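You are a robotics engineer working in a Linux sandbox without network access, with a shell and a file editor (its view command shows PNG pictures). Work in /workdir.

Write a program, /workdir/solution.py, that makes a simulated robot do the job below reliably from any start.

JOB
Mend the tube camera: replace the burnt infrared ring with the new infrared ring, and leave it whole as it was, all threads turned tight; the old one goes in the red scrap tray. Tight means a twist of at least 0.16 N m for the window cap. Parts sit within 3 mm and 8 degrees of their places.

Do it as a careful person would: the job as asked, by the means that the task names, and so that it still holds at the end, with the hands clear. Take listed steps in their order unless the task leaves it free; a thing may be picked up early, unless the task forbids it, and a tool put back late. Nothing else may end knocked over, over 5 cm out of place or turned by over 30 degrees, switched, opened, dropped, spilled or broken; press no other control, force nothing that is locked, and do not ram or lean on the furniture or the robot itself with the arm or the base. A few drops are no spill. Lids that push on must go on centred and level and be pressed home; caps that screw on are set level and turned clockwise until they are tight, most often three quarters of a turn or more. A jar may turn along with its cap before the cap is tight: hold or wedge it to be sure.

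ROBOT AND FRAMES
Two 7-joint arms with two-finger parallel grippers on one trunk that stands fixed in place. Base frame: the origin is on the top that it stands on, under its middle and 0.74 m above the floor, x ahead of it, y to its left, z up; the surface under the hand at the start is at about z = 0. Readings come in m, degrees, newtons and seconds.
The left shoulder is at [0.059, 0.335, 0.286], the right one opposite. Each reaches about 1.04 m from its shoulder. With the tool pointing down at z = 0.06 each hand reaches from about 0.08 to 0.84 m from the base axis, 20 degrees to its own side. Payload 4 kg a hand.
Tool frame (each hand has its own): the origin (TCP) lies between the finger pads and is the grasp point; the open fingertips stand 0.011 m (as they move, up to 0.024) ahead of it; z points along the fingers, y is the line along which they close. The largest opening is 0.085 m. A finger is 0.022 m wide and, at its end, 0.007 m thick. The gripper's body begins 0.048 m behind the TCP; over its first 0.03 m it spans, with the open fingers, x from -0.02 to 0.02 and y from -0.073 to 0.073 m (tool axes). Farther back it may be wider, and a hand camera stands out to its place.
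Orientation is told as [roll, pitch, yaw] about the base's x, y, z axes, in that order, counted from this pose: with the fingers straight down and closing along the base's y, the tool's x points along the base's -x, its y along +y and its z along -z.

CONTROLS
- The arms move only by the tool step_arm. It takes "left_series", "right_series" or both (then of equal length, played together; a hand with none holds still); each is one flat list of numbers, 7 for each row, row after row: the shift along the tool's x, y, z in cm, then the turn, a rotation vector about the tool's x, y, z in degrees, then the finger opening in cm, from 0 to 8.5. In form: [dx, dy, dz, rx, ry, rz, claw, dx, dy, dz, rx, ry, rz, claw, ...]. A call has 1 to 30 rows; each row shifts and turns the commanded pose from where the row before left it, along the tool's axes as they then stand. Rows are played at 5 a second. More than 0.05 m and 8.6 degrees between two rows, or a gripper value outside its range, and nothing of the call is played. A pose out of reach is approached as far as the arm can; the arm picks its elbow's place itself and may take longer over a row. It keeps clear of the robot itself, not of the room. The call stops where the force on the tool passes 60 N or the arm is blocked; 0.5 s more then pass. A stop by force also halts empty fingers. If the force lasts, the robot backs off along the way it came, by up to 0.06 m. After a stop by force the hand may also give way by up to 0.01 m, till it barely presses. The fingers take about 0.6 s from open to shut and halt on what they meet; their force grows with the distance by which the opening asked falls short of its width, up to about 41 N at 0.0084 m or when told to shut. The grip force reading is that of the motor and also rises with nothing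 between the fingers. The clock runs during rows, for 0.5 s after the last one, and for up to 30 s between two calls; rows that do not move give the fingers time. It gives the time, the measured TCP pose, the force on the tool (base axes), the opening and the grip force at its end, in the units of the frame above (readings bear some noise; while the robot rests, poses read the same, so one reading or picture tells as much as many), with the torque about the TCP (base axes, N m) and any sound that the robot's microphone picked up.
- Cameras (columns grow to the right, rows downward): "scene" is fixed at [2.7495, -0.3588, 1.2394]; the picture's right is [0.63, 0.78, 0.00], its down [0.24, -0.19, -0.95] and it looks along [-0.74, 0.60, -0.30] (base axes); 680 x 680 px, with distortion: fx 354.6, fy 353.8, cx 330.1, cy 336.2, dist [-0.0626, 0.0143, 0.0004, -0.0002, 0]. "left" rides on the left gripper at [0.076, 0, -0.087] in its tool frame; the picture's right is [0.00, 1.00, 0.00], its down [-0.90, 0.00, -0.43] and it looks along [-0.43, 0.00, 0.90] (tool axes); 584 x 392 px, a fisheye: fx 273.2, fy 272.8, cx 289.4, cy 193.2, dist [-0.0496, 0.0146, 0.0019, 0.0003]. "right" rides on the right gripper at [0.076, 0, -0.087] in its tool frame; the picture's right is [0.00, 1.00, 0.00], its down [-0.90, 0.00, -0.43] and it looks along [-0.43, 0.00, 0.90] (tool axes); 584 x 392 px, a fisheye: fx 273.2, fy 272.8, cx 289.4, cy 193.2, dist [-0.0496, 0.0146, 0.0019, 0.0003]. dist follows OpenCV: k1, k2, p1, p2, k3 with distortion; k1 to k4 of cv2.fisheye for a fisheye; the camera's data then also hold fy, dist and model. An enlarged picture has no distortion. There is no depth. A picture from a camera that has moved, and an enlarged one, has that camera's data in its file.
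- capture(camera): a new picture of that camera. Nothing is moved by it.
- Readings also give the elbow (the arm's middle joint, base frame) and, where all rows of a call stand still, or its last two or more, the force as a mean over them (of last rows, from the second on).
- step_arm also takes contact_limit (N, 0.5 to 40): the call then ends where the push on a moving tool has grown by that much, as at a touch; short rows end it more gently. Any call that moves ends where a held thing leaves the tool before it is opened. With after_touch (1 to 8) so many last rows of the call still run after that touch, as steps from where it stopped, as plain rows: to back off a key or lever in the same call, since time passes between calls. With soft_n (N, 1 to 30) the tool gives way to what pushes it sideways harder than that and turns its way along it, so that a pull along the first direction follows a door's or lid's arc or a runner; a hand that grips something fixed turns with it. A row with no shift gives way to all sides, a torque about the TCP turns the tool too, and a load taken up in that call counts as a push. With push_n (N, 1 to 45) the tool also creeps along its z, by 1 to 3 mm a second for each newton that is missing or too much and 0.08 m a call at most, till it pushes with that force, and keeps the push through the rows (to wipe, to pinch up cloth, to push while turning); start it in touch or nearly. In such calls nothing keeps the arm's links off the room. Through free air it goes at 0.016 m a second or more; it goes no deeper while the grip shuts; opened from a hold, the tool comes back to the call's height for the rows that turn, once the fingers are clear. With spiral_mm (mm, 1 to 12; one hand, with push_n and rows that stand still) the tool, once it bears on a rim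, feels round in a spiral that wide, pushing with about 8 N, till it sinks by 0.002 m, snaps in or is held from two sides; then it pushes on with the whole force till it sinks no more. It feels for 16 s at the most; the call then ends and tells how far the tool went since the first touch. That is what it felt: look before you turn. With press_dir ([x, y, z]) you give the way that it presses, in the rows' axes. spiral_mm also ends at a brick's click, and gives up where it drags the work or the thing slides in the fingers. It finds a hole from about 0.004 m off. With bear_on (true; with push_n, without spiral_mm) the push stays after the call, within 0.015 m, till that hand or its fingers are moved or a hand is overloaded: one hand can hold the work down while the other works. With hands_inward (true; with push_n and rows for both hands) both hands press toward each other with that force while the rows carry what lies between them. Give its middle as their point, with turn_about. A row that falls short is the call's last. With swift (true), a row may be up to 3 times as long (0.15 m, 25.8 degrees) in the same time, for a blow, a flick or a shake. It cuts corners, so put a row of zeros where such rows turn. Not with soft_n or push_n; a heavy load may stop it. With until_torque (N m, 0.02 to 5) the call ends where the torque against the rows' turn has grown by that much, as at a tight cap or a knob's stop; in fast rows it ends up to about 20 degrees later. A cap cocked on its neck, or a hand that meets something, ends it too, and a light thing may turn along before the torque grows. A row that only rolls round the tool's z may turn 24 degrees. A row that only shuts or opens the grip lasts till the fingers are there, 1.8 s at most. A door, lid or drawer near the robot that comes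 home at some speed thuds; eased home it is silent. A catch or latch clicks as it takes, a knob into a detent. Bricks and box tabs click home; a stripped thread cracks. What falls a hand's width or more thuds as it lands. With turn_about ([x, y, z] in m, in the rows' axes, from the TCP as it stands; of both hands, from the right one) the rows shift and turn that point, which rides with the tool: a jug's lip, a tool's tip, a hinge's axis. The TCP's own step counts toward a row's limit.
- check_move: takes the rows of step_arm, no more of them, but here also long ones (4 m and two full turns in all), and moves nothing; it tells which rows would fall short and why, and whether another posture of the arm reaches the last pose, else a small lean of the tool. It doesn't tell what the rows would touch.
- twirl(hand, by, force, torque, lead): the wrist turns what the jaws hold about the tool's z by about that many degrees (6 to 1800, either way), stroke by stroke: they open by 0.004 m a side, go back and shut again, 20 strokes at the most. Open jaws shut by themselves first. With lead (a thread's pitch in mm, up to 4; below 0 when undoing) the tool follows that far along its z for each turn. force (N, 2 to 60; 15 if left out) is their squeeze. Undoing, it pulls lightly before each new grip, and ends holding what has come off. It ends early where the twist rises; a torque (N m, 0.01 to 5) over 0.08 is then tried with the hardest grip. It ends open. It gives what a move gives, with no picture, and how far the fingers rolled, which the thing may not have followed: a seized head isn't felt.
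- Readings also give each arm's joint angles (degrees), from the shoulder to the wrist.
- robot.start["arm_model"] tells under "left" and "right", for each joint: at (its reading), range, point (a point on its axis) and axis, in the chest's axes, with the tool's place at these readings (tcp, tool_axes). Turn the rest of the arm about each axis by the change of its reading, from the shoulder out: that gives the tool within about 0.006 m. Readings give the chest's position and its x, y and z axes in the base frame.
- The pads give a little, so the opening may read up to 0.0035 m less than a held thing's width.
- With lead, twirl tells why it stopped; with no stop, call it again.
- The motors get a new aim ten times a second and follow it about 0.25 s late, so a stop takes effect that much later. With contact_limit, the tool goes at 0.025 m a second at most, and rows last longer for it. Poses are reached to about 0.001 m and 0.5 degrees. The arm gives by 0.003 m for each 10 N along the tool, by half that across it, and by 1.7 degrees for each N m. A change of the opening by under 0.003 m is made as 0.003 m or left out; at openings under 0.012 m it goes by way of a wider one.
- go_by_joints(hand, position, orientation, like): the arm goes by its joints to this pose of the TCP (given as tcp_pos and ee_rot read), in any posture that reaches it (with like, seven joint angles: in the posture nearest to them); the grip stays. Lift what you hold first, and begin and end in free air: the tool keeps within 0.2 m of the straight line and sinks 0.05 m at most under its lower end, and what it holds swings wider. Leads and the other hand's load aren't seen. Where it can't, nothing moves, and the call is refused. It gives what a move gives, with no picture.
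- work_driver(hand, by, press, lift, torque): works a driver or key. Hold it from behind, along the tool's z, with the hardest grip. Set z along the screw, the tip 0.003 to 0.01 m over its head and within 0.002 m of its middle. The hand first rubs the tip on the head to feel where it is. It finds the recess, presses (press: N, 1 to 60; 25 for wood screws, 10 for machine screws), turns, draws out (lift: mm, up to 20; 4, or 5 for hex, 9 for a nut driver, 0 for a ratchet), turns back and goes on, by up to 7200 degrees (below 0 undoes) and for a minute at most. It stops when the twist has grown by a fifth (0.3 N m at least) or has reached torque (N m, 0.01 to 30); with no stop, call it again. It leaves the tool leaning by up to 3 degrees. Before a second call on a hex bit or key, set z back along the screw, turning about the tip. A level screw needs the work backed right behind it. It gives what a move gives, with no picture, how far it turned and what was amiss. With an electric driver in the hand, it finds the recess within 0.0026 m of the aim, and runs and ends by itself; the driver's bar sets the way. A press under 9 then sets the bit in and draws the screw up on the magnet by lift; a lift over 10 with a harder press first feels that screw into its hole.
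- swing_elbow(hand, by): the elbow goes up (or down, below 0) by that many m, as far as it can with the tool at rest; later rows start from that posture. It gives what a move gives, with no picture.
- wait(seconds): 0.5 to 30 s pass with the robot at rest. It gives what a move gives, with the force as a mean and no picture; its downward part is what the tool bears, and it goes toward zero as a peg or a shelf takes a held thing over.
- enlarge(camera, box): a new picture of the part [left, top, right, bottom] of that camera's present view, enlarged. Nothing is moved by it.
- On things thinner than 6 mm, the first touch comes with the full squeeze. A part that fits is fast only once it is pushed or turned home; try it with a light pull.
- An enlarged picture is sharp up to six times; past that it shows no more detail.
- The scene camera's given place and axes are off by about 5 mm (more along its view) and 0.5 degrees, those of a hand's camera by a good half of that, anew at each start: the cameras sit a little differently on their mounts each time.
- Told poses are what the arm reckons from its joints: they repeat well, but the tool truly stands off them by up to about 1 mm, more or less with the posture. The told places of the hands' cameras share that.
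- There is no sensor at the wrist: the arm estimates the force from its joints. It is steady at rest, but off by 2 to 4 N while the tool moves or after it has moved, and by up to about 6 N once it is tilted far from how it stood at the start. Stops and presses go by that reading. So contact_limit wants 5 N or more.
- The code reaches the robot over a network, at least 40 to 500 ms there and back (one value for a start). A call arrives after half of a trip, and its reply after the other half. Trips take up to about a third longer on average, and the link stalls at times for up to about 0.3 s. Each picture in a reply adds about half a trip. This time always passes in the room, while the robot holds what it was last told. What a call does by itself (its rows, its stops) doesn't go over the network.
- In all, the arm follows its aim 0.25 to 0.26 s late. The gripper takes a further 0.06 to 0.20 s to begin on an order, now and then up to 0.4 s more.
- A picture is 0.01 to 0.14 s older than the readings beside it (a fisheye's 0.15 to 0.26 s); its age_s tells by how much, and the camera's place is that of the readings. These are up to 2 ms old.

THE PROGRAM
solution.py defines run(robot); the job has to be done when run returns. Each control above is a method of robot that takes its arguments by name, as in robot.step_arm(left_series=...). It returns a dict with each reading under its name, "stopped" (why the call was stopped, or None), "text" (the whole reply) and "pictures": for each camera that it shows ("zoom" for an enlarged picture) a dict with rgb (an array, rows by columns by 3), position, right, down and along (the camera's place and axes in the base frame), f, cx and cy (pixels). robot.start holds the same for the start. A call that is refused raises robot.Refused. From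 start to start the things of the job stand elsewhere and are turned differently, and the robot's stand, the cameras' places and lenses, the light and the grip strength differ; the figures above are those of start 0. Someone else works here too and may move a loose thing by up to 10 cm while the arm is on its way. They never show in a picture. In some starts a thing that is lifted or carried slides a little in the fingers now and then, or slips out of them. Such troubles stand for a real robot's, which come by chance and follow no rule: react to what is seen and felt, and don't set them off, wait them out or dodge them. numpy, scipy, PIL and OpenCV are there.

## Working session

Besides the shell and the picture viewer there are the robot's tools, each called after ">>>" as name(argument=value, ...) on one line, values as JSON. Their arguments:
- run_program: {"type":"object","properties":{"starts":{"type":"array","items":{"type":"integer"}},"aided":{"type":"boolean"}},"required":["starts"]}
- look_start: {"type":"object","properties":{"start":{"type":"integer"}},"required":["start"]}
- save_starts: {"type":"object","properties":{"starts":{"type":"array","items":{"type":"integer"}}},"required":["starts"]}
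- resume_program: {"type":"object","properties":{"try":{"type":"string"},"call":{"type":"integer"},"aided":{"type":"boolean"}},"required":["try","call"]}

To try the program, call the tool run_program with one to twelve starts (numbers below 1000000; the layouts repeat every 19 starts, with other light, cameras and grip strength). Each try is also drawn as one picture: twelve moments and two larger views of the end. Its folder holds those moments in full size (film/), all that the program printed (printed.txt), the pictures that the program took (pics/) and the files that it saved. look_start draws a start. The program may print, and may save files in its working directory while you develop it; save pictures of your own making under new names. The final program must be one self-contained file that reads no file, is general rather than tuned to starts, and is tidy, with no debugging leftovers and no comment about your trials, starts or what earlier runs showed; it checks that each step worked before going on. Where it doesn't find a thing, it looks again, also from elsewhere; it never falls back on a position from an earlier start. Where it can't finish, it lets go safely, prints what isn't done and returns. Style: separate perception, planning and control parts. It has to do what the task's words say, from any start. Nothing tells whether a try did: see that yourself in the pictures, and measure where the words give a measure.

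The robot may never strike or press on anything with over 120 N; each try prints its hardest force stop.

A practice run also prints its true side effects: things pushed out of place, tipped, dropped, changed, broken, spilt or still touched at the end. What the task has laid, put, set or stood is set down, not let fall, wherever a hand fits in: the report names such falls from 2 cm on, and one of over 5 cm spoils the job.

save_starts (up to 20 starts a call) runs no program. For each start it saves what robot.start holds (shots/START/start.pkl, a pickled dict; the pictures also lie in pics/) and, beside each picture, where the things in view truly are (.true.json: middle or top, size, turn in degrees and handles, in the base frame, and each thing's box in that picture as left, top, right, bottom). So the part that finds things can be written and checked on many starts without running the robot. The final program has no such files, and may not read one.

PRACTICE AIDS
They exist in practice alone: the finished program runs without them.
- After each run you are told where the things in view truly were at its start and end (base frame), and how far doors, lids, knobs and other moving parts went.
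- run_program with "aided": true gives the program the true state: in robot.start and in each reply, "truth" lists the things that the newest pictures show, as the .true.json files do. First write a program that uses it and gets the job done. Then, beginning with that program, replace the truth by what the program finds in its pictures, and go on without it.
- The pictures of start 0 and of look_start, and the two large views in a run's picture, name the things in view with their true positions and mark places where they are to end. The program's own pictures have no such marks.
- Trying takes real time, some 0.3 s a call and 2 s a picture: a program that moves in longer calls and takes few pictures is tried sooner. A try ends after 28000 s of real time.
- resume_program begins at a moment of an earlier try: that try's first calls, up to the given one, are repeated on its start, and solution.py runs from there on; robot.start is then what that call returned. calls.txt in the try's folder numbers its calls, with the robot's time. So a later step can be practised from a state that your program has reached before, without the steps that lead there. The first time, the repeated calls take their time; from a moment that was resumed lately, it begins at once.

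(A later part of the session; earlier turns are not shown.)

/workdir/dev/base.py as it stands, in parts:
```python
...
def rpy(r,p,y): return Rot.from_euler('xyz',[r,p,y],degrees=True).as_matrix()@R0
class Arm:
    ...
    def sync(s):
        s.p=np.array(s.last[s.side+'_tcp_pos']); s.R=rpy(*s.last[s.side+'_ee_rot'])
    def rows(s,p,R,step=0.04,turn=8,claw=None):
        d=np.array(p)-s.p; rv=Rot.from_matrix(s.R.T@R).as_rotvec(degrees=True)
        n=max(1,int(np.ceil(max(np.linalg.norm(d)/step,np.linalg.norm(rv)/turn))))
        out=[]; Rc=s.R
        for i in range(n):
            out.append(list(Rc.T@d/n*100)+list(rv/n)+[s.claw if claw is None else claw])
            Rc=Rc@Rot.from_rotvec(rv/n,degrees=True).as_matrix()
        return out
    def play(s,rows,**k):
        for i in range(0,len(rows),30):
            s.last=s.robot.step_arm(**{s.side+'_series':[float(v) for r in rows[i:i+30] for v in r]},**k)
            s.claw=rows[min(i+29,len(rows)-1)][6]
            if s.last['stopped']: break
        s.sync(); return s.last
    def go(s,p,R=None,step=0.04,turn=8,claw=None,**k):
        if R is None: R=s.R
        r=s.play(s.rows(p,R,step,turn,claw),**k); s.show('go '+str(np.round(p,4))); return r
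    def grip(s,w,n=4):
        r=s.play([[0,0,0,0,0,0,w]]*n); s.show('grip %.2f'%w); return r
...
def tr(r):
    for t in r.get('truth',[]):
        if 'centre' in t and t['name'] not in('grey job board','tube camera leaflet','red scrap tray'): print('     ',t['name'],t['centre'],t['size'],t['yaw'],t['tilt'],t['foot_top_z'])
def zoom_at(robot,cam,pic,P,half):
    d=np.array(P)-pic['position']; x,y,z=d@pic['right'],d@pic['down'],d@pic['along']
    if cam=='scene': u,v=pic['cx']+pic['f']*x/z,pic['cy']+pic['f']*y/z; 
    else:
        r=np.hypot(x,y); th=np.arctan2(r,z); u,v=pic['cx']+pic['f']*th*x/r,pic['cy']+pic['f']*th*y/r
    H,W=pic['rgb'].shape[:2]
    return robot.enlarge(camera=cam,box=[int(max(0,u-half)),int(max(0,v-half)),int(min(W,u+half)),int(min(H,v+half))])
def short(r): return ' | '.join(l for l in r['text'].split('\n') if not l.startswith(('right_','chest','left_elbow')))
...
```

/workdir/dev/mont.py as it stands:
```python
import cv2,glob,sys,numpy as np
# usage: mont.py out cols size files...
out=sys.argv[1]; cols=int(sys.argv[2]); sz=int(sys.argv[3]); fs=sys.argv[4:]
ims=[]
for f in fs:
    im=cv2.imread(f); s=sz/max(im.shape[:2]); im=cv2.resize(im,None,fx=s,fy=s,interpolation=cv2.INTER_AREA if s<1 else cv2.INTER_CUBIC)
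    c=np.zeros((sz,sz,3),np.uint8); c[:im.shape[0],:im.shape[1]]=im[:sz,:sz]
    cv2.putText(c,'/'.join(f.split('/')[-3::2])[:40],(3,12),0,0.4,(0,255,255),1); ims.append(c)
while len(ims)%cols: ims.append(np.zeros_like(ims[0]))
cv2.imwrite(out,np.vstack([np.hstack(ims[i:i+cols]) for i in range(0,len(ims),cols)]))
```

View /tmp/a.png

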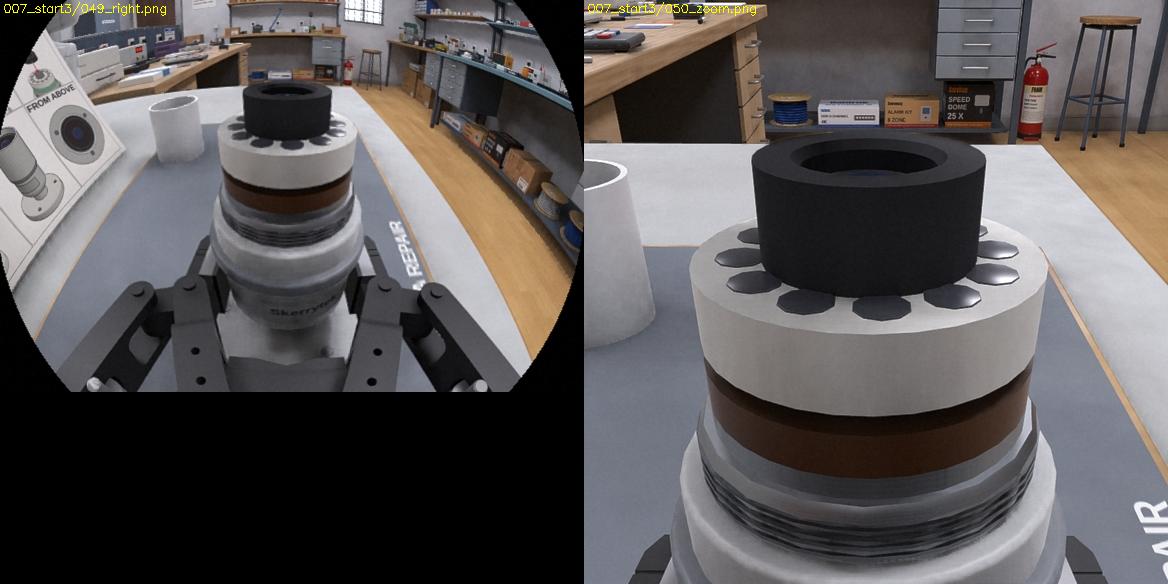

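```bash
cd /workdir; cat dev/base.py > solution.py; cat >> solution.py <<'EOF'
def tip(w): return 0.011+(np.sqrt(0.0571**2-(0.0376-(0.085-w)/2)**2)-0.043)*0.013/0.0141
def run(robot):
    c=np.array([0.552,-0.047,0.067])
    a=Arm(robot,'right'); b=Arm(robot,'left'); a.claw=0; b.claw=4.6
    D=rpy(0,0,180)
    b.go([0.43,0.07,0.2],D); b.go([0.43,0.07,0.06],D); b.go([0.43,0.07,0.04],D,contact_limit=6); b.grip(7)
    b.go([0.43,0.07,0.12],D); b.go([0.61,0.09,0.12],D)
    for w in (8.5,6,4.1,2.5,0):
        b.go([0.61,0.06,0.04],D,claw=w); b.grip(w,2); b.go([0.61,0.06,0.015],D,step=0.003,contact_limit=8); print('   model',tip(w/100)+0.009)
    b.go([0.61,0.06,0.19],D,claw=6)
    for name,w,zt,spot in (('collar',0.025,0.119,[0.48,0.13]),('diff',0.041,0.109,[0.61,0.05]),('burnt',0.041,0.099,[0.63,0.12])):
        b.go([c[0],c[1],0.18],D,claw=w*100+1.6); p=robot.capture(camera='left'); zoom_at(robot,'left',p['pictures']['left'],[c[0],c[1],0.115],60)
        b.go([c[0],c[1],zt+tip(w)],D,step=0.02); robot.capture(camera='right'); b.grip(w*100-0.4)
        for i in range(3): b.go(b.p+[0,0,0.003])
        b.go([c[0],c[1],0.16],D,step=0.01); tr(robot.capture(camera='right')); robot.enlarge(camera='left',box=[215,150,365,300])
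        b.go([c[0],c[1],0.18],D); b.go(spot+[0.18],D); b.go(spot+[0.045],D); b.go(spot+[0.025],D,step=0.003,contact_limit=6); b.grip(w*100+1.6); b.go(spot+[0.08],D)
        p=robot.capture(camera='left'); tr(zoom_at(robot,'left',p['pictures']['left'],spot+[0.015],50)); b.go(spot+[0.18],D)
    robot.enlarge(camera='right',box=[190,50,390,250])
EOF
```

```text
(no output)
```

>>> resume_program(try="007_start3", call=39, aided=true)

```text
start 3: the program ran to its end; ended at 237 s after 86 calls; force stops 0; side effects: tube base is still touched; picture: runs/008_start3/film.png
truly, at the start (base frame, m): tube camera middle [0.552, -0.047, 0.067], turned 38.0 degrees; new infrared ring middle [0.536, 0.107, 0.015], turned 73.0 degrees; window cap middle [0.552, -0.047, 0.111], turned 38.0 degrees; sun shade middle [0.552, -0.047, 0.111], turned 38.0 degrees; red scrap tray top [0.545, 0.198, 0.013], turned 90.0 degrees; red scrap tray middle [0.545, 0.198, 0.02], turned 90.0 degrees; tube camera leaflet middle [0.218, -0.019, 0.133], turned 90.0 degrees; grey job board middle [0.515, -0.03, 0.005], turned 90.0 degrees
truly, at the end (base frame, m): tube camera middle [0.552, -0.048, 0.067], turned 35.0 degrees; new infrared ring middle [0.536, 0.107, 0.015], turned 73.0 degrees; lamp diffuser middle [0.609, 0.05, 0.014], turned 36.0 degrees; lens collar middle [0.48, 0.13, 0.015], turned 38.0 degrees; window cap middle [0.431, 0.071, 0.031], turned -55.0 degrees; sun shade middle [0.421, 0.159, 0.041], turned 38.0 degrees; burnt infrared ring middle [0.631, 0.12, 0.015], turned 35.0 degrees; red scrap tray top [0.545, 0.199, 0.013], turned 89.0 degrees; grey job board middle [0.515, -0.03, 0.005], turned 90.0 degrees; red scrap tray middle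 [0.545, 0.199, 0.02], turned 89.0 degrees; tube camera leaflet middle [0.218, -0.019, 0.133], turned 90.0 degrees
   lamp diffuser [0.61, 0.05, 0.014] [0.041, 0.041, 0.009] 36.0 0 [0.009, 0.018]
      lens collar [0.48, 0.13, 0.015] [0.025, 0.025, 0.011] 38.0 0 [0.009, 0.02]
      window cap [0.431, 0.071, 0.031] [0.052, 0.052, 0.043] -55.0 0 [0.009, 0.052]
      sun shade [0.421, 0.159, 0.041] [0.059, 0.059, 0.064] 38.0 0 [0.009, 0.073]
      burnt infrared ring [0.553, -0.046, 0.142] [0.041, 0.041, 0.011] 35.0 0 [0.137, 0.148]
go [ 0.552 -0.047  0.18 ] t 227.4 p [0.5513, -0.0474, 0.1802] r [-0.1, 0.0, 179.5] F [0.8, -0.3, -0.2] T [0.06, 0.12, -0.13] w 0.0406 gf 19.3 j [38.0, 48.4, 1.4, 55.6, -1.0, 76.1, -36.4] stop None
go [0.63 0.12 0.18] t 229.0 p [0.6301, 0.1208, 0.1789] r [0.2, -0.1, 180.0] F [0.1, -0.1, -1.3] T [0.0, -0.1, -0.04] w 0.0406 gf 19.2 j [20.5, 46.5, 1.2, 59.5, -1.1, 74.1, -19.3] stop None
go [0.63  0.12  0.045] t 230.4 p [0.6303, 0.1189, 0.0449] r [0.1, -0.1, -180.0] F [-1.8, -1.2, 0.9] T [0.22, -0.26, 0.04] w 0.0406 gf 19.2 j [20.7, 55.1, 1.2, 68.1, -1.3, 56.9, -19.3] stop None
go [0.63  0.12  0.025] t 232.5 p [0.6301, 0.1196, 0.0325] r [0.0, -0.1, -180.0] F [-1.5, -1.8, 0.9] T [0.27, -0.07, 0.1] w 0.0406 gf 20.0 j [20.6, 56.1, 1.2, 68.6, -1.3, 55.5, -19.3] stop stopped in row 7 (left hand): the force on the tool changed by as much as was asked; the commanded pose now lies on the row's line, as far along as the tool got
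grip 5.70 t 234.1 p [0.6301, 0.1196, 0.0325] r [0.0, -0.1, -180.0] F [-1.1, -2.1, 0.0] T [0.26, -0.09, 0.13] w 0.057 gf 0.0 j [20.7, 56.1, 1.2, 68.5, -1.3, 55.5, -19.3] stop None
go [0.63 0.12 0.08] t 235.1 p [0.6301, 0.1208, 0.0795] r [0.1, 0.0, -180.0] F [1.4, -0.1, -0.2] T [-0.06, 0.14, -0.11] w 0.057 gf 0.2 j [20.6, 52.3, 1.2, 67.1, -1.2, 60.6, -19.3] stop None
      tube camera [0.552, -0.048, 0.067] [0.086, 0.086, 0.116] 35.0 0 [0.009, 0.125]
      new infrared ring [0.536, 0.107, 0.015] [0.041, 0.041, 0.011] 73.0 0 [0.009, 0.02]
      lamp diffuser [0.61, 0.05, 0.014] [0.041, 0.041, 0.009] 36.0 0 [0.009, 0.018]
      lens collar [0.48, 0.13, 0.015] [0.025, 0.025, 0.011] 38.0 0 [0.009, 0.02]
      window cap [0.431, 0.071, 0.031] [0.052, 0.052, 0.043] -55.0 0 [0.009, 0.052]
      sun shade [0.421, 0.159, 0.041] [0.059, 0.059, 0.064] 38.0 0 [0.009, 0.073]
      burnt infrared ring [0.631, 0.12, 0.015] [0.041, 0.041, 0.011] 35.0 0 [0.009, 0.02]
go [0.63 0.12 0.18] t 236.8 p [0.6299, 0.1195, 0.181] r [0.1, 0.2, -180.0] F [0.6, -1.3, 2.1] T [0.19, -0.02, -0.06] w 0.057 gf 0.0 j [20.7, 46.2, 1.3, 59.7, -1.1, 73.9, -19.5] stop None
```

```bash
cd /workdir; d=$(ls -d runs/* | tail -1); sed -e 's/ j \[.*\] stop/ stop/; s/ T \[[^]]*\]//' $d/printed.txt | cut -c1-150 | grep -v -E "sun shade|tube camera|new infra|window cap"; tail -1 $d/calls.txt; python3 dev/mont.py /tmp/a.png 4 400 $(ls $d/pics/*zoom.png $d/pics/*right.png| sort | tail -16)
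```

```text
go [0.43 0.07 0.2 ] t 146.2 p [0.4295, 0.0696, 0.1995] r [0.2, -0.1, -179.7] F [0.5, 1.1, -1.0] w 0.0515 gf 25.5 stop None
go [0.43 0.07 0.06] t 147.6 p [0.43, 0.0699, 0.0596] r [-0.1, 0.2, 179.9] F [0.6, 1.2, 0.1] w 0.0515 gf 25.0 stop None
go [0.43 0.07 0.04] t 148.9 p [0.4307, 0.0701, 0.0515] r [-0.1, 0.2, 179.9] F [-1.6, -0.2, 0.1] w 0.0512 gf 25.0 stop stopped in row 1 (left hand): th
grip 7.00 t 150.5 p [0.4307, 0.0701, 0.0515] r [-0.1, 0.2, 179.9] F [-1.7, -0.3, 0.4] w 0.0704 gf 0.0 stop None
go [0.43 0.07 0.12] t 151.6 p [0.4301, 0.0703, 0.1207] r [0.0, -0.3, 180.0] F [-2.1, -0.3, 0.1] w 0.0704 gf 0.0 stop None
go [0.61 0.09 0.12] t 153.2 p [0.6095, 0.0891, 0.1191] r [0.0, 0.0, 179.9] F [0.0, -0.5, 0.2] w 0.0704 gf 0.1 stop None
go [0.61 0.06 0.04] t 154.5 p [0.6105, 0.0596, 0.0408] r [-0.1, 0.2, 179.9] F [1.4, 0.6, 0.4] w 0.0851 gf 0.1 stop None
grip 8.50 t 155.5 p [0.6104, 0.0601, 0.0411] r [0.0, 0.2, 179.9] F [1.2, 0.7, 0.1] w 0.0851 gf 0.1 stop None
go [0.61  0.06  0.015] t 158.0 p [0.61, 0.0606, 0.0194] r [0.0, 0.2, 179.9] F [-1.2, 0.5, 2.8] w 0.0851 gf 0.1 stop stopped in row 9 (left hand): the 
   model 0.019974798191398947
go [0.61 0.06 0.04] t 158.9 p [0.61, 0.06, 0.0402] r [-0.3, -0.2, -179.6] F [-0.3, 0.4, 0.6] w 0.0605 gf 0.0 stop None
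grip 6.00 t 160.0 p [0.61, 0.0599, 0.04] r [-0.3, -0.2, -179.6] F [-0.3, 0.3, 0.5] w 0.0605 gf 0.1 stop None
go [0.61  0.06  0.015] t 162.3 p [0.6107, 0.0599, 0.0274] r [0.0, 0.0, 180.0] F [-0.5, 1.3, -0.7] w 0.0605 gf 0.2 stop stopped in row 9 (left hand): t
   model 0.027640888629269764
go [0.61 0.06 0.04] t 163.6 p [0.6093, 0.0596, 0.0393] r [0.0, 0.0, 180.0] F [-0.2, 0.6, -0.1] w 0.0413 gf 0.0 stop None
grip 4.10 t 164.7 p [0.6093, 0.0596, 0.0393] r [0.0, 0.0, 180.0] F [-0.3, 0.6, -0.2] w 0.0413 gf 0.0 stop None
go [0.61  0.06  0.015] t 166.6 p [0.6099, 0.0596, 0.0309] r [0.0, 0.0, 180.0] F [-0.3, -0.7, 1.7] w 0.0413 gf 0.1 stop stopped in row 7 (left hand): t
   model 0.030997151519737066
go [0.61 0.06 0.04] t 167.9 p [0.61, 0.0606, 0.0395] r [0.0, 0.0, 180.0] F [-0.1, -0.4, 0.5] w 0.0253 gf 0.0 stop None
grip 2.50 t 168.9 p [0.61, 0.0606, 0.0396] r [0.0, 0.0, 180.0] F [-0.3, -0.5, 0.5] w 0.0253 gf 0.0 stop None
go [0.61  0.06  0.015] t 170.8 p [0.6105, 0.0596, 0.0324] r [0.0, 0.0, 180.0] F [0.9, 0.5, 0.4] w 0.0256 gf 0.0 stop stopped in row 6 (left hand): the
   model 0.03253159484235284
go [0.61 0.06 0.04] t 172.1 p [0.6092, 0.0606, 0.0402] r [0.0, 0.0, 180.0] F [-0.1, 0.0, 0.6] w 0.0 gf 28.9 stop None
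grip 0.00 t 173.1 p [0.6092, 0.0607, 0.0401] r [0.0, 0.0, 180.0] F [-0.2, 0.2, 0.5] w 0.0 gf 29.2 stop None
go [0.61  0.06  0.015] t 175.0 p [0.6105, 0.0604, 0.0327] r [0.0, 0.0, 180.0] F [0.7, 0.5, 2.1] w 0.0 gf 30.8 stop stopped in row 6 (left hand): the f
   model 0.032805798732392484
go [0.61 0.06 0.19] t 176.4 p [0.6092, 0.06, 0.1903] r [0.1, 0.1, 180.0] F [0.4, -1.6, -0.3] w 0.0605 gf 0.1 stop None
go [ 0.552 -0.047  0.18 ] t 177.8 p [0.5523, -0.0467, 0.1795] r [0.0, 0.2, -180.0] F [0.4, 0.2, -0.9] w 0.0413 gf 0.0 stop None
go [ 0.552  -0.047   0.1425] t 179.3 p [0.5512, -0.0471, 0.142] r [0.1, -0.3, -180.0] F [-0.3, 0.3, 0.5] w 0.0413 gf 0.0 stop None
grip 2.10 t 181.1 p [0.5512, -0.0471, 0.1431] r [0.3, -0.2, 180.0] F [-0.8, -1.3, 2.9] w 0.025 gf 18.8 stop None
go [ 0.5512 -0.0471  0.1461] t 181.9 p [0.5513, -0.0471, 0.144] r [0.2, -0.3, 180.0] F [-0.2, -0.8, 1.3] w 0.025 gf 19.2 stop None
go [ 0.5513 -0.0471  0.147 ] t 182.7 p [0.5515, -0.0472, 0.1487] r [0.2, -0.2, 180.0] F [-0.7, 0.0, 0.9] w 0.025 gf 18.7 stop None
go [ 0.5515 -0.0472  0.1517] t 183.5 p [0.5515, -0.0469, 0.1515] r [0.2, -0.2, 180.0] F [-0.9, 0.3, 0.5] w 0.025 gf 19.1 stop None
go [ 0.552 -0.047  0.16 ] t 184.3 p [0.5517, -0.0474, 0.1596] r [0.2, -0.3, 180.0] F [-1.7, 0.6, 0.8] w 0.025 gf 20.1 stop None
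      lamp diffuser [0.552, -0.048, 0.113] [0.041, 0.041, 0.009] 35.0 0 [0.108, 0.117]
      lens collar [0.552, -0.047, 0.139] [0.025, 0.025, 0.011] 36.0 0 [0.134, 0.145]
      burnt infrared ring [0.552, -0.048, 0.103] [0.041, 0.041, 0.011] 35.0 0 [0.097, 0.108]
go [ 0.552 -0.047  0.18 ] t 185.5 p [0.5522, -0.0466, 0.1798] r [-0.2, 0.1, 180.0] F [-0.1, -1.0, 0.9] w 0.025 gf 18.7 stop None
go [0.48 0.13 0.18] t 187.9 p [0.4812, 0.1293, 0.1808] r [-0.2, 0.1, 180.0] F [-0.9, -1.2, 1.4] w 0.025 gf 19.2 stop None
go [0.48  0.13  0.045] t 189.5 p [0.4799, 0.1289, 0.053] r [-0.3, 0.3, -179.9] F [-3.9, 1.1, 17.2] w 0.025 gf 18.7 stop None
go [0.48  0.13  0.025] t 190.6 p [0.4797, 0.128, 0.0518] r [0.3, 0.2, -179.9] F [-0.3, 2.0, -1.0] w 0.025 gf 19.2 stop stopped in row 3 (left hand): t
grip 4.10 t 193.2 p [0.4793, 0.1303, 0.0531] r [-0.1, -0.1, -179.9] F [0.9, 1.0, -0.9] w 0.0406 gf 0.2 stop None
go [0.48 0.13 0.08] t 194.0 p [0.4795, 0.13, 0.0806] r [0.2, 0.2, 179.6] F [-0.9, -0.8, 0.6] w 0.0406 gf 0.0 stop None
      lamp diffuser [0.552, -0.048, 0.113] [0.041, 0.041, 0.009] 35.0 0 [0.108, 0.117]
      lens collar [0.48, 0.13, 0.015] [0.025, 0.025, 0.011] 38.0 0 [0.009, 0.02]
      burnt infrared ring [0.552, -0.048, 0.103] [0.041, 0.041, 0.011] 35.0 0 [0.097, 0.108]
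go [0.48 0.13 0.18] t 195.6 p [0.4806, 0.1302, 0.1792] r [0.2, 0.1, -179.9] F [-1.1, -0.4, -0.6] w 0.0406 gf 0.1 stop None
go [ 0.552 -0.047  0.18 ] t 197.2 p [0.5526, -0.0475, 0.1783] r [-0.4, -0.3, -179.9] F [-1.4, 0.3, 0.8] w 0.057 gf 0.0 stop None
go [ 0.552 -0.047  0.131] t 198.7 p [0.5523, -0.0469, 0.1312] r [0.1, 0.0, -179.9] F [0.0, -0.6, 1.1] w 0.057 gf 0.0 stop None
grip 3.70 t 200.5 p [0.5521, -0.0474, 0.1318] r [0.2, 0.0, -179.9] F [0.4, -1.0, 0.9] w 0.0406 gf 19.1 stop None
go [ 0.5521 -0.0474  0.1348] t 201.3 p [0.5523, -0.0473, 0.1347] r [0.2, 0.0, -179.9] F [0.2, -1.0, 0.6] w 0.0406 gf 19.6 stop None
go [ 0.5523 -0.0473  0.1377] t 202.1 p [0.5523, -0.0478, 0.138] r [0.2, 0.1, -179.9] F [-0.1, -0.6, 0.9] w 0.0406 gf 19.7 stop None
go [ 0.5523 -0.0478  0.141 ] t 203.0 p [0.5515, -0.0473, 0.1412] r [0.3, 0.1, -179.9] F [0.7, -2.4, 0.4] w 0.0406 gf 19.9 stop None
go [ 0.552 -0.047  0.16 ] t 204.0 p [0.5522, -0.0462, 0.1592] r [0.1, 0.0, -179.9] F [-0.9, -1.0, -0.3] w 0.0406 gf 19.7 stop None
      lamp diffuser [0.552, -0.046, 0.14] [0.041, 0.041, 0.009] 36.0 0 [0.136, 0.145]
      lens collar [0.48, 0.13, 0.015] [0.025, 0.025, 0.011] 38.0 0 [0.009, 0.02]
      burnt infrared ring [0.552, -0.048, 0.103] [0.041, 0.041, 0.011] 35.0 0 [0.097, 0.108]
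go [ 0.552 -0.047  0.18 ] t 205.3 p [0.5526, -0.0471, 0.1793] r [-0.2, -0.3, 179.6] F [-2.0, 0.4, 1.4] w 0.0406 gf 18.7 stop None
go [0.61 0.05 0.18] t 207.3 p [0.6096, 0.0489, 0.181] r [0.2, 0.4, -179.8] F [-1.0, -0.8, -1.6] w 0.0406 gf 19.7 stop None
go [0.61  0.05  0.045] t 209.5 p [0.6097, 0.0513, 0.0451] r [-0.2, 0.1, -179.8] F [-0.1, -0.4, 0.6] w 0.0406 gf 19.7 stop None
go [0.61  0.05  0.025] t 211.4 p [0.6095, 0.0501, 0.0325] r [0.1, -0.3, 179.7] F [-0.8, -0.4, 1.9] w 0.0406 gf 19.6 stop stopped in row 6 (left hand):
grip 5.70 t 213.0 p [0.6095, 0.05, 0.0325] r [0.1, -0.3, 179.7] F [-1.2, -0.2, 1.3] w 0.057 gf 0.0 stop None
go [0.61 0.05 0.08] t 214.8 p [0.6095, 0.0507, 0.0792] r [-0.1, 0.0, -179.9] F [-1.6, -0.3, 1.2] w 0.057 gf 0.1 stop None
      lamp diffuser [0.61, 0.05, 0.014] [0.041, 0.041, 0.009] 36.0 0 [0.009, 0.018]
      lens collar [0.48, 0.13, 0.015] [0.025, 0.025, 0.011] 38.0 0 [0.009, 0.02]
      burnt infrared ring [0.552, -0.048, 0.103] [0.041, 0.041, 0.011] 35.0 0 [0.097, 0.108]
go [0.61 0.05 0.18] t 216.3 p [0.6104, 0.0501, 0.1809] r [0.0, 0.1, -179.9] F [-0.7, 0.7, 1.0] w 0.057 gf 0.0 stop None
go [ 0.552 -0.047  0.18 ] t 218.3 p [0.5522, -0.0467, 0.1801] r [-0.1, 0.0, -179.9] F [-0.4, -2.0, -1.1] w 0.057 gf 0.0 stop None
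go [ 0.552 -0.047  0.121] t 220.6 p [0.5512, -0.0479, 0.1202] r [-0.1, 0.0, -179.9] F [0.8, 0.3, 0.0] w 0.057 gf 0.1 stop None
grip 3.70 t 222.4 p [0.5513, -0.0478, 0.1205] r [-0.1, 0.0, -179.9] F [0.9, 0.3, -0.1] w 0.0406 gf 19.9 stop None
go [ 0.5513 -0.0478  0.1235] t 223.2 p [0.5515, -0.0475, 0.1238] r [0.0, 0.0, -179.9] F [0.9, 0.5, -0.5] w 0.0406 gf 19.8 stop None
go [ 0.5515 -0.0475  0.1268] t 224.0 p [0.5513, -0.0477, 0.1272] r [0.0, 0.0, -179.9] F [0.8, 0.7, 0.3] w 0.0406 gf 19.5 stop None
go [ 0.5513 -0.0477  0.1302] t 224.8 p [0.5513, -0.0479, 0.1294] r [0.0, 0.0, -179.9] F [1.2, 0.9, 0.2] w 0.0406 gf 20.2 stop None
go [ 0.552 -0.047  0.16 ] t 226.2 p [0.5526, -0.0464, 0.1605] r [-0.1, 0.0, -179.9] F [0.5, -0.5, -0.2] w 0.0406 gf 19.5 stop None
      lamp diffuser [0.61, 0.05, 0.014] [0.041, 0.041, 0.009] 36.0 0 [0.009, 0.018]
      lens collar [0.48, 0.13, 0.015] [0.025, 0.025, 0.011] 38.0 0 [0.009, 0.02]
      burnt infrared ring [0.553, -0.046, 0.142] [0.041, 0.041, 0.011] 35.0 0 [0.137, 0.148]
go [ 0.552 -0.047  0.18 ] t 227.4 p [0.5513, -0.0474, 0.1802] r [-0.1, 0.0, 179.5] F [0.8, -0.3, -0.2] w 0.0406 gf 19.3 stop None
go [0.63 0.12 0.18] t 229.0 p [0.6301, 0.1208, 0.1789] r [0.2, -0.1, 180.0] F [0.1, -0.1, -1.3] w 0.0406 gf 19.2 stop None
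go [0.63  0.12  0.045] t 230.4 p [0.6303, 0.1189, 0.0449] r [0.1, -0.1, -180.0] F [-1.8, -1.2, 0.9] w 0.0406 gf 19.2 stop None
go [0.63  0.12  0.025] t 232.5 p [0.6301, 0.1196, 0.0325] r [0.0, -0.1, -180.0] F [-1.5, -1.8, 0.9] w 0.0406 gf 20.0 stop stopped in row 7 (left hand)
grip 5.70 t 234.1 p [0.6301, 0.1196, 0.0325] r [0.0, -0.1, -180.0] F [-1.1, -2.1, 0.0] w 0.057 gf 0.0 stop None
go [0.63 0.12 0.08] t 235.1 p [0.6301, 0.1208, 0.0795] r [0.1, 0.0, -180.0] F [1.4, -0.1, -0.2] w 0.057 gf 0.2 stop None
      lamp diffuser [0.61, 0.05, 0.014] [0.041, 0.041, 0.009] 36.0 0 [0.009, 0.018]
      lens collar [0.48, 0.13, 0.015] [0.025, 0.025, 0.011] 38.0 0 [0.009, 0.02]
      burnt infrared ring [0.631, 0.12, 0.015] [0.041, 0.041, 0.011] 35.0 0 [0.009, 0.02]
go [0.63 0.12 0.18] t 236.8 p [0.6299, 0.1195, 0.181] r [0.1, 0.2, -180.0] F [0.6, -1.3, 2.1] w 0.057 gf 0.0 stop None
125 236.9 s enlarge
```

View /tmp/a.png

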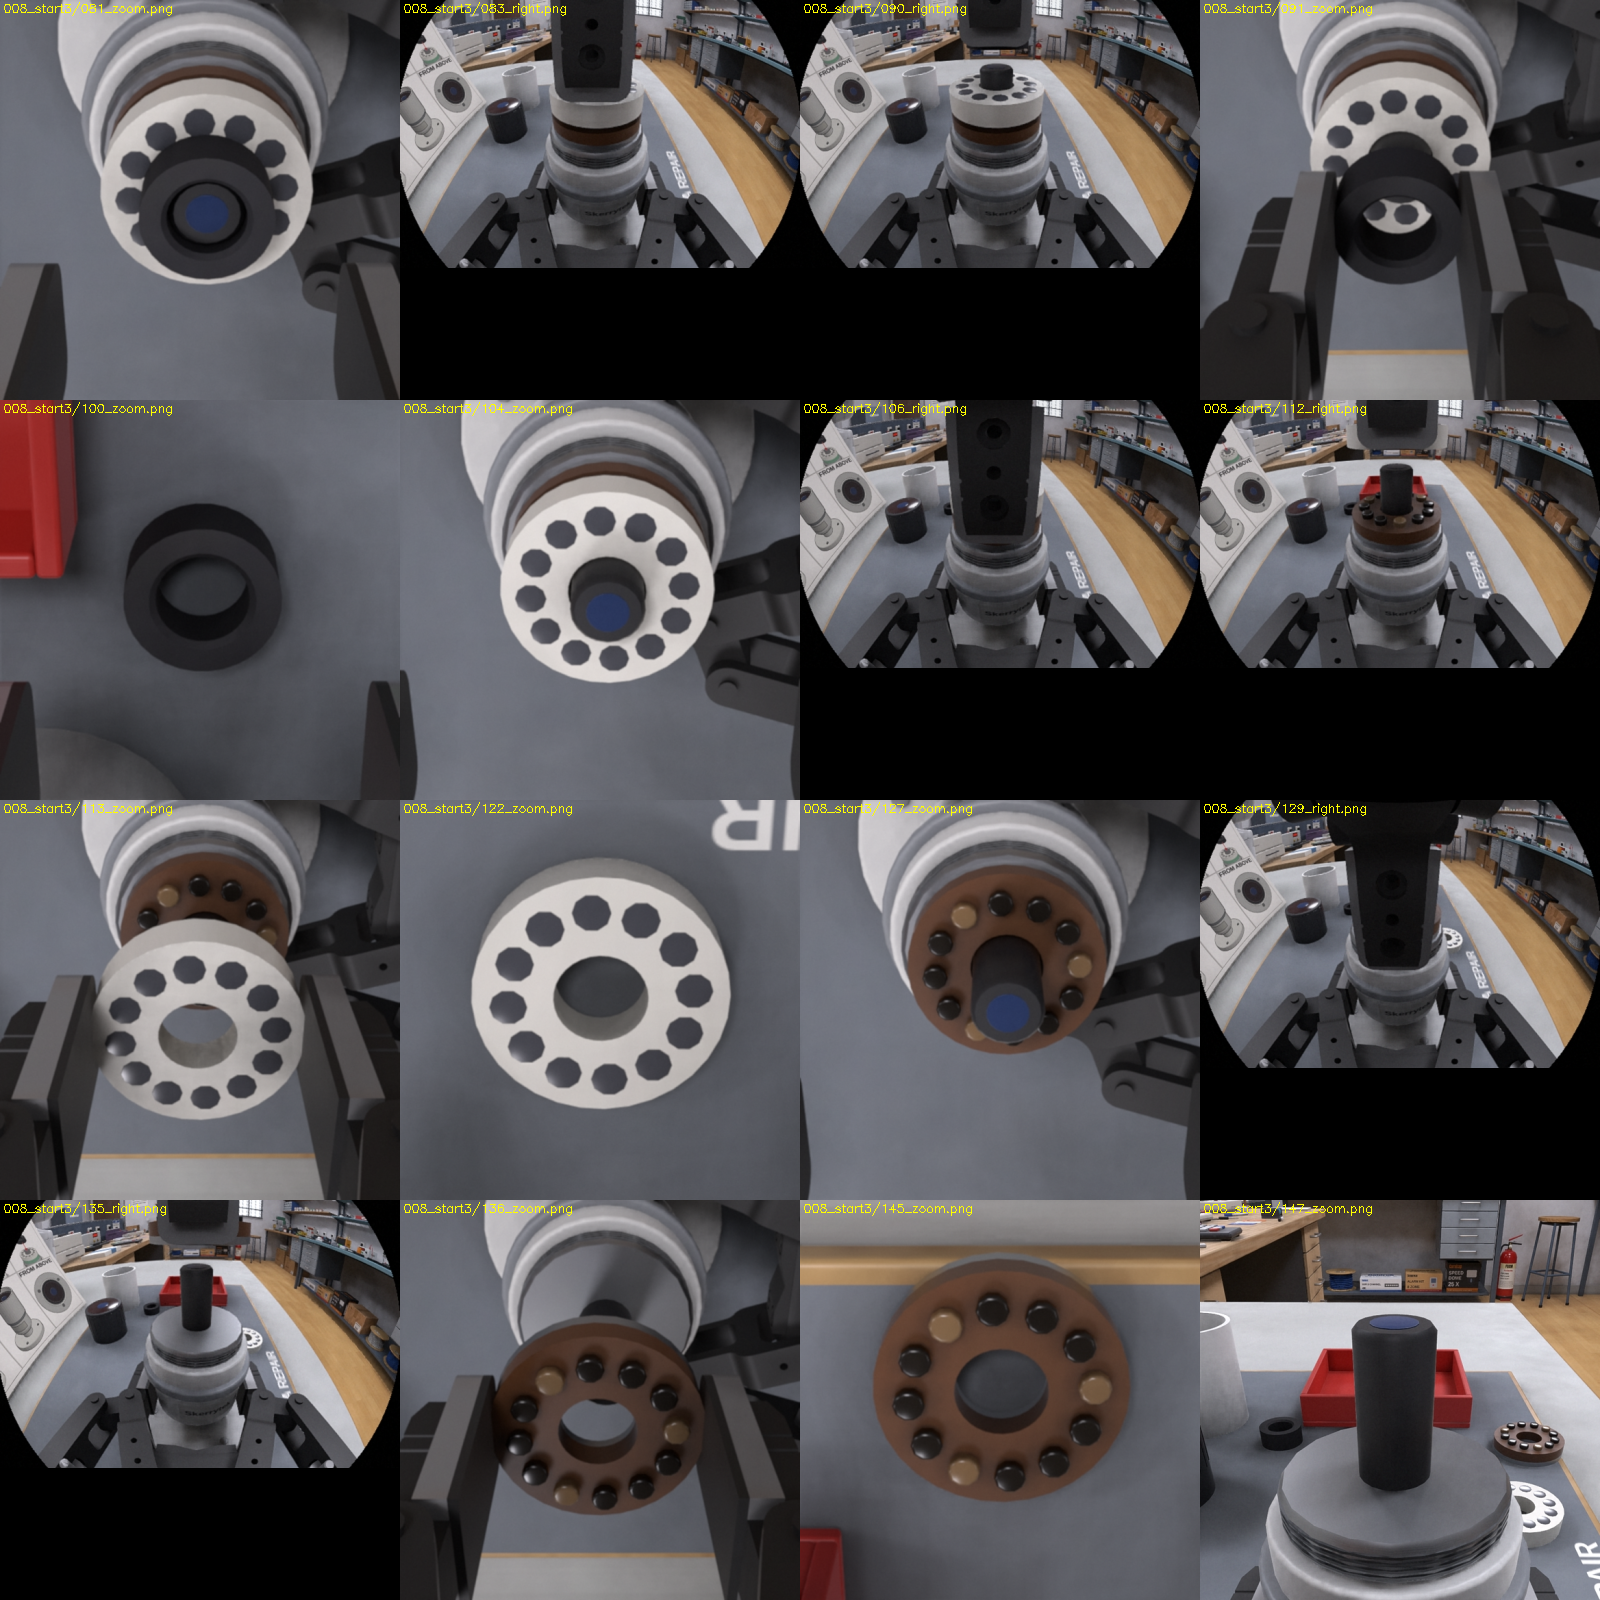

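```bash
cd /workdir; cat > dev/base2.py <<'EOF'
def tip(w): return 0.011+(np.sqrt(0.0571**2-(0.0376-(0.085-w)/2)**2)-0.043)*0.013/0.0141
def settle(b,p,R,n=4):
    for i in range(n):
        e=np.array(p)-b.p
        if np.linalg.norm(e[:2])<0.0003: break
        b.play(b.rows(p,R)); print('     settle err',np.round(e*1000,1),'->',np.round((np.array(p)-b.p)*1000,1),b.last['left_ee_rot'])
def one(r,name):
    for t in r['truth']:
        if t['name']==name: print('     ',t['name'],t['centre'],t['yaw'],t['tilt'],t['foot_top_z']); return np.array(t['centre'])
EOF
cat dev/base.py dev/base2.py > solution.py; cat >> solution.py <<'EOF'
def run(robot):
    c=np.array([0.552,-0.0475,0.067])
    a=Arm(robot,'right'); b=Arm(robot,'left'); a.claw=0; b.claw=5.7
    D=rpy(0,0,90)
    for name,w,zt,seat,spot in (('new infrared ring',0.041,0.011,0.097,[0.536,0.107]),('lamp diffuser',0.041,0.0105,0.108,[0.609,0.05]),('lens collar',0.025,0.011,0.117,[0.48,0.13]),('window cap',0.052,0.028,0.0935,[0.431,0.071])):
        b.go(spot+[0.18],D,claw=w*100+1.2); b.go(spot+[zt+tip(w)+0.01],D); settle(b,spot+[zt+tip(w)],D); b.go(spot+[zt+tip(w)],D); b.grip(w*100-0.5)
        off=b.p[2]-0.009
        b.go(spot+[0.14+off],D); b.go([c[0],c[1],0.14+off],D); b.go([c[0],c[1],0.131+off],D); settle(b,[c[0],c[1],0.131+off],D)
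        one(robot.capture(camera='right'),name)
        b.go([c[0],c[1],seat-0.004+off],D,step=0.003,contact_limit=6); print('   foot at',b.p[2]-off)
        one(robot.capture(camera='right'),name)
        if name!='window cap':
            b.grip(w*100+1.2); b.go([c[0],c[1],0.18],D); one(robot.capture(camera='right'),name)
    for k in range(4):
        r=robot.twirl(hand='left',by=1500,force=20,lead=1.5,torque=0.25); print(short(r)); b.last=r; b.sync()
        one(robot.capture(camera='right'),name)
        if r['stopped']: break
EOF
```

```text
(no output)
```

>>> resume_program(try="008_start3", call=125, aided=true)

```text
start 3: the program ran to its end; ended at 563 s after 78 calls; force stops 1, the hardest at 69 N; side effects: tube base is still touched; picture: runs/009_start3/film.png
truly, at the start (base frame, m): tube camera middle [0.552, -0.047, 0.067], turned 38.0 degrees; new infrared ring middle [0.536, 0.107, 0.015], turned 73.0 degrees; window cap middle [0.552, -0.047, 0.111], turned 38.0 degrees; sun shade middle [0.552, -0.047, 0.111], turned 38.0 degrees; red scrap tray top [0.545, 0.198, 0.013], turned 90.0 degrees; red scrap tray middle [0.545, 0.198, 0.02], turned 90.0 degrees; tube camera leaflet middle [0.218, -0.019, 0.133], turned 90.0 degrees; grey job board middle [0.515, -0.03, 0.005], turned 90.0 degrees
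truly, at the end (base frame, m): tube camera middle [0.553, -0.051, 0.067], turned 34.0 degrees; new infrared ring middle [0.553, -0.051, 0.103], turned 52.0 degrees; lamp diffuser middle [0.553, -0.05, 0.113], turned -87.0 degrees; lens collar middle [0.553, -0.051, 0.123], turned -78.0 degrees; window cap middle [0.514, 0.055, 0.031], turned -59.0 degrees; sun shade middle [0.407, 0.171, 0.041], turned 28.0 degrees; burnt infrared ring middle [0.63, 0.121, 0.015], turned 35.0 degrees; red scrap tray top [0.545, 0.2, 0.013], turned 89.0 degrees; grey job board middle [0.514, -0.028, 0.005], turned 90.0 degrees; red scrap tray middle [0.545, 0.2, 0.02], turned 89.0 degrees; tube camera leaflet middle [0.218, -0.019, 0.133], turned 90.0 degrees
0.0467 gf 0.1 j [29.1, 50.3, -20.5, 54.8, 16.0, 77.3, 44.1] stop None
go [ 0.552  -0.0475  0.1702] t 315.1 p [0.5523, -0.048, 0.1702] r [0.1, 0.0, 90.1] F [-1.2, 1.3, 0.4] T [-0.22, -0.11, 0.02] w 0.0467 gf 0.1 j [29.1, 50.8, -20.3, 55.6, 16.0, 76.1, 43.6] stop None
     settle err [-0.3  0.5  0. ] -> [ 0.2 -0.1  0.1] [0.0, 0.0, 90.1]
      window cap [0.514, 0.053, 0.031] -59.0 0 [0.009, 0.052]
go [ 0.552  -0.0475  0.1287] t 319.5 p [0.5516, -0.0475, 0.1277] r [0.1, 0.0, 90.1] F [-0.4, 0.1, 0.7] T [0.02, 0.0, 0.12] w 0.0467 gf 0.1 j [28.9, 52.7, -19.8, 59.6, 16.7, 70.2, 42.9] stop None
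   foot at 0.08850000000000001
      window cap [0.514, 0.053, 0.031] -59.0 0 [0.009, 0.052]
time: 382.7 | left_tcp_pos: [0.5515, -0.0508, 0.1309] | left_ee_rot: [0.0, 0.1, -40.6] | left_ft_force: [-0.7, -0.6, -0.2] | left_mean force: [-0.64, -0.62, -0.18] | left_ft_torque: [0.01, -0.1, 0.04] | left_grip_width: 0.0605 | left_grasp_force: 0.1 | left_joint angles: [20.8, 58.0, -43.5, 58.1, 37.0, 76.1, 162.7] | stops so far: 1, the hardest at 69 N | fingers rolled: 850.0 | strokes: 6
      window cap [0.514, 0.054, 0.031] -59.0 0 [0.009, 0.052]
time: 442.6 | left_tcp_pos: [0.5524, -0.0511, 0.1313] | left_ee_rot: [-0.7, 0.1, -40.4] | left_ft_force: [0.5, -0.5, 0.5] | left_mean force: [0.42, -0.46, 0.57] | left_ft_torque: [0.17, 0.13, -0.06] | left_grip_width: 0.0605 | left_grasp_force: 0.1 | left_joint angles: [20.7, 58.0, -43.2, 57.7, 36.0, 76.1, 163.3] | stops so far: 1, the hardest at 69 N | fingers rolled: 720.0 | strokes: 5
      window cap [0.514, 0.054, 0.031] -59.0 0 [0.009, 0.052]
time: 502.5 | left_tcp_pos: [0.5525, -0.0513, 0.1324] | left_ee_rot: [-0.4, 0.6, -40.7] | left_ft_force: [-0.2, 0.2, 1.0] | left_mean force: [-0.14, 0.07, 1.2] | left_ft_torque: [0.0, 0.01, 0.05] | left_grip_width: 0.0595 | left_grasp_force: 0.2 | left_joint angles: [21.2, 58.1, -42.7, 56.9, 35.7, 76.9, 163.9] | stops so far: 1, the hardest at 69 N | fingers rolled: 720.0 | strokes: 5
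      window cap [0.514, 0.054, 0.031] -59.0 0 [0.009, 0.052]
time: 562.4 | left_tcp_pos: [0.5529, -0.0505, 0.134] | left_ee_rot: [-0.4, 0.6, -41.2] | left_ft_force: [-2.3, -0.8, -1.4] | left_mean force: [-2.29, -0.8, -1.26] | left_ft_torque: [0.05, -0.43, 0.05] | left_grip_width: 0.0595 | left_grasp_force: 0.0 | left_joint angles: [21.3, 57.9, -42.3, 56.7, 35.4, 77.1, 164.7] | stops so far: 1, the hardest at 69 N | fingers rolled: 720.0 | strokes: 5
      window cap [0.514, 0.055, 0.031] -59.0 0 [0.009, 0.052]
```

```bash
cd /workdir; d=$(ls -d runs/* | tail -1); sed -e 's/ j \[.*\] stop/ stop/; s/ T \[[^]]*\]//' $d/printed.txt | grep -v -E "^go.*None" | cut -c1-520 ; tail -1 $d/calls.txt; python3 dev/mont.py /tmp/a.png 4 400 $(ls $d/pics/*right.png| sort | tail -12)
```

```text
     settle err [  0.5   0.3 -10.1] -> [ 0.5 -0.4 -0. ] [0.2, -0.1, 90.0]
     settle err [ 0.5 -0.4 -0. ] -> [ 0.   0.1 -0.1] [0.2, -0.1, 90.0]
grip 3.60 t 245.6 p [0.536, 0.1071, 0.0331] r [-0.2, 0.3, 90.1] F [-0.5, 0.3, 0.7] w 0.04 gf 19.7 stop None
     settle err [1.5 0.5 0.7] -> [-0.2  0.   0.8] [0.0, -0.1, 90.1]
      new infrared ring [0.552, -0.047, 0.136] 73.0 0 [0.131, 0.142]
go [ 0.552  -0.0475  0.1171] t 256.2 p [0.5527, -0.0482, 0.1206] r [-0.1, 0.0, 90.1] F [-0.5, 0.0, 1.9] w 0.04 gf 19.3 stop stopped in row 13 (left hand): the force on the tool changed by as much as was asked; the commanded pose now lies on the row's line, as far along as the tool got
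   foot at 0.0965
      new infrared ring [0.553, -0.048, 0.103] 74.0 0 [0.097, 0.108]
grip 5.30 t 258.0 p [0.5526, -0.0482, 0.1206] r [-0.1, 0.0, 90.1] F [-0.2, -0.3, 0.0] w 0.0531 gf 0.0 stop None
      new infrared ring [0.553, -0.048, 0.103] 74.0 0 [0.097, 0.108]
     settle err [ -0.9  -0.6 -10.6] -> [ 0.1 -0.5 -0. ] [0.0, -0.2, 89.9]
     settle err [ 0.1 -0.5 -0. ] -> [ 0.2 -0.6  0.2] [0.0, -0.2, 89.9]
     settle err [ 0.2 -0.6  0.2] -> [-0.3  0.6  0.3] [-0.3, 0.2, 89.9]
     settle err [-0.3  0.6  0.3] -> [0.5 0.2 0.5] [0.2, 0.2, 90.2]
grip 3.60 t 267.8 p [0.6094, 0.0503, 0.0336] r [-0.2, -0.1, 90.2] F [-0.2, -0.6, 0.5] w 0.0406 gf 27.4 stop None
     settle err [0.  0.6 0.1] -> [ 0.   0.7 -0.3] [0.1, 0.1, 90.0]
     settle err [ 0.   0.7 -0.3] -> [ 0.1 -1.  -0.2] [0.1, 0.1, 90.0]
     settle err [ 0.1 -1.  -0.2] -> [0.1 0.5 1. ] [-0.3, -0.3, 90.0]
     settle err [0.1 0.5 1. ] -> [-0.5 -0.2 -0.6] [0.1, 0.1, 90.0]
      lamp diffuser [0.553, -0.047, 0.136] 35.0 0 [0.132, 0.141]
go [ 0.552  -0.0475  0.1286] t 277.6 p [0.5524, -0.0482, 0.1323] r [0.1, 0.1, 90.0] F [0.6, -0.6, 1.5] w 0.0406 gf 27.2 stop stopped in row 10 (left hand): the force on the tool changed by as much as was asked; the commanded pose now lies on the row's line, as far along as the tool got
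   foot at 0.1077
      lamp diffuser [0.552, -0.048, 0.113] 36.0 0 [0.108, 0.117]
grip 5.30 t 279.4 p [0.5516, -0.0473, 0.1322] r [0.1, 0.1, 90.0] F [0.7, 0.4, 0.7] w 0.0528 gf 0.1 stop None
      lamp diffuser [0.552, -0.049, 0.113] 36.0 0 [0.108, 0.117]
     settle err [ -3.   1. -16.] -> [ -3.4   1.4 -15.3] [1.0, 0.0, 90.0]
     settle err [ -3.4   1.4 -15.3] -> [ -4.4   3.5 -12.5] [2.0, 0.0, 89.8]
     settle err [ -4.4   3.5 -12.5] -> [ 0.6 -0.8 -1. ] [-1.1, 0.5, 89.8]
     settle err [ 0.6 -0.8 -1. ] -> [0.  0.8 0.2] [0.2, -0.2, 90.2]
grip 2.00 t 291.0 p [0.4809, 0.1302, 0.0344] r [-0.2, 0.2, 90.2] F [-0.5, -0.2, -0.1] w 0.0218 gf 5.2 stop None
     settle err [-0.4 -0.5  0.3] -> [-0.1  0.2 -0.9] [-0.2, -0.1, 90.2]
      lens collar [0.552, -0.048, 0.137] 39.0 0 [0.132, 0.143]
go [ 0.552  -0.0475  0.1384] t 298.0 p [0.5521, -0.0483, 0.1468] r [-0.1, -0.1, 90.2] F [0.3, -0.3, 0.9] w 0.0211 gf 4.9 stop stopped in row 7 (left hand): the force on the tool changed by as much as was asked; the commanded pose now lies on the row's line, as far along as the tool got
   foot at 0.12140000000000001
      lens collar [0.552, -0.049, 0.129] 44.0 8 [0.121, 0.137]
grip 3.70 t 299.8 p [0.5521, -0.0484, 0.1469] r [-0.1, -0.1, 90.2] F [0.2, -0.2, 0.8] w 0.0371 gf 0.1 stop None
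      lens collar [0.553, -0.051, 0.123] 42.0 0 [0.117, 0.128]
     settle err [ 0.3 -0.3 -9.9] -> [-0.6 -0.3  0.4] [-0.1, -0.3, 90.2]
     settle err [-0.6 -0.3  0.4] -> [-0.2  0.5  0.1] [0.2, 0.1, 90.2]
     settle err [-0.2  0.5  0.1] -> [ 0.   0.4 -1. ] [-0.1, 0.5, 89.7]
     settle err [ 0.   0.4 -1. ] -> [-0.1 -0.5  0.5] [-0.1, -0.2, 90.2]
grip 4.70 t 309.7 p [0.4306, 0.0713, 0.0482] r [0.1, 0.0, 90.1] F [-2.7, 0.3, 0.9] w 0.0467 gf 0.2 stop None
     settle err [-0.3  0.5  0. ] -> [ 0.2 -0.1  0.1] [0.0, 0.0, 90.1]
      window cap [0.514, 0.053, 0.031] -59.0 0 [0.009, 0.052]
   foot at 0.08850000000000001
      window cap [0.514, 0.053, 0.031] -59.0 0 [0.009, 0.052]
time: 382.7 | left_tcp_pos: [0.5515, -0.0508, 0.1309] | left_ee_rot: [0.0, 0.1, -40.6] | left_ft_force: [-0.7, -0.6, -0.2] | left_mean force: [-0.64, -0.62, -0.18] | left_ft_torque: [0.01, -0.1, 0.04] | left_grip_width: 0.0605 | left_grasp_force: 0.1 | left_joint angles: [20.8, 58.0, -43.5, 58.1, 37.0, 76.1, 162.7] | stops so far: 1, the hardest at 69 N | fingers rolled: 850.0 | strokes: 6
      window cap [0.514, 0.054, 0.031] -59.0 0 [0.009, 0.052]
time: 442.6 | left_tcp_pos: [0.5524, -0.0511, 0.1313] | left_ee_rot: [-0.7, 0.1, -40.4] | left_ft_force: [0.5, -0.5, 0.5] | left_mean force: [0.42, -0.46, 0.57] | left_ft_torque: [0.17, 0.13, -0.06] | left_grip_width: 0.0605 | left_grasp_force: 0.1 | left_joint angles: [20.7, 58.0, -43.2, 57.7, 36.0, 76.1, 163.3] | stops so far: 1, the hardest at 69 N | fingers rolled: 720.0 | strokes: 5
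      window cap [0.514, 0.054, 0.031] -59.0 0 [0.009, 0.052]
time: 502.5 | left_tcp_pos: [0.5525, -0.0513, 0.1324] | left_ee_rot: [-0.4, 0.6, -40.7] | left_ft_force: [-0.2, 0.2, 1.0] | left_mean force: [-0.14, 0.07, 1.2] | left_ft_torque: [0.0, 0.01, 0.05] | left_grip_width: 0.0595 | left_grasp_force: 0.2 | left_joint angles: [21.2, 58.1, -42.7, 56.9, 35.7, 76.9, 163.9] | stops so far: 1, the hardest at 69 N | fingers rolled: 720.0 | strokes: 5
      window cap [0.514, 0.054, 0.031] -59.0 0 [0.009, 0.052]
time: 562.4 | left_tcp_pos: [0.5529, -0.0505, 0.134] | left_ee_rot: [-0.4, 0.6, -41.2] | left_ft_force: [-2.3, -0.8, -1.4] | left_mean force: [-2.29, -0.8, -1.26] | left_ft_torque: [0.05, -0.43, 0.05] | left_grip_width: 0.0595 | left_grasp_force: 0.0 | left_joint angles: [21.3, 57.9, -42.3, 56.7, 35.4, 77.1, 164.7] | stops so far: 1, the hardest at 69 N | fingers rolled: 720.0 | strokes: 5
      window cap [0.514, 0.055, 0.031] -59.0 0 [0.009, 0.052]
203 562.5 s capture
```

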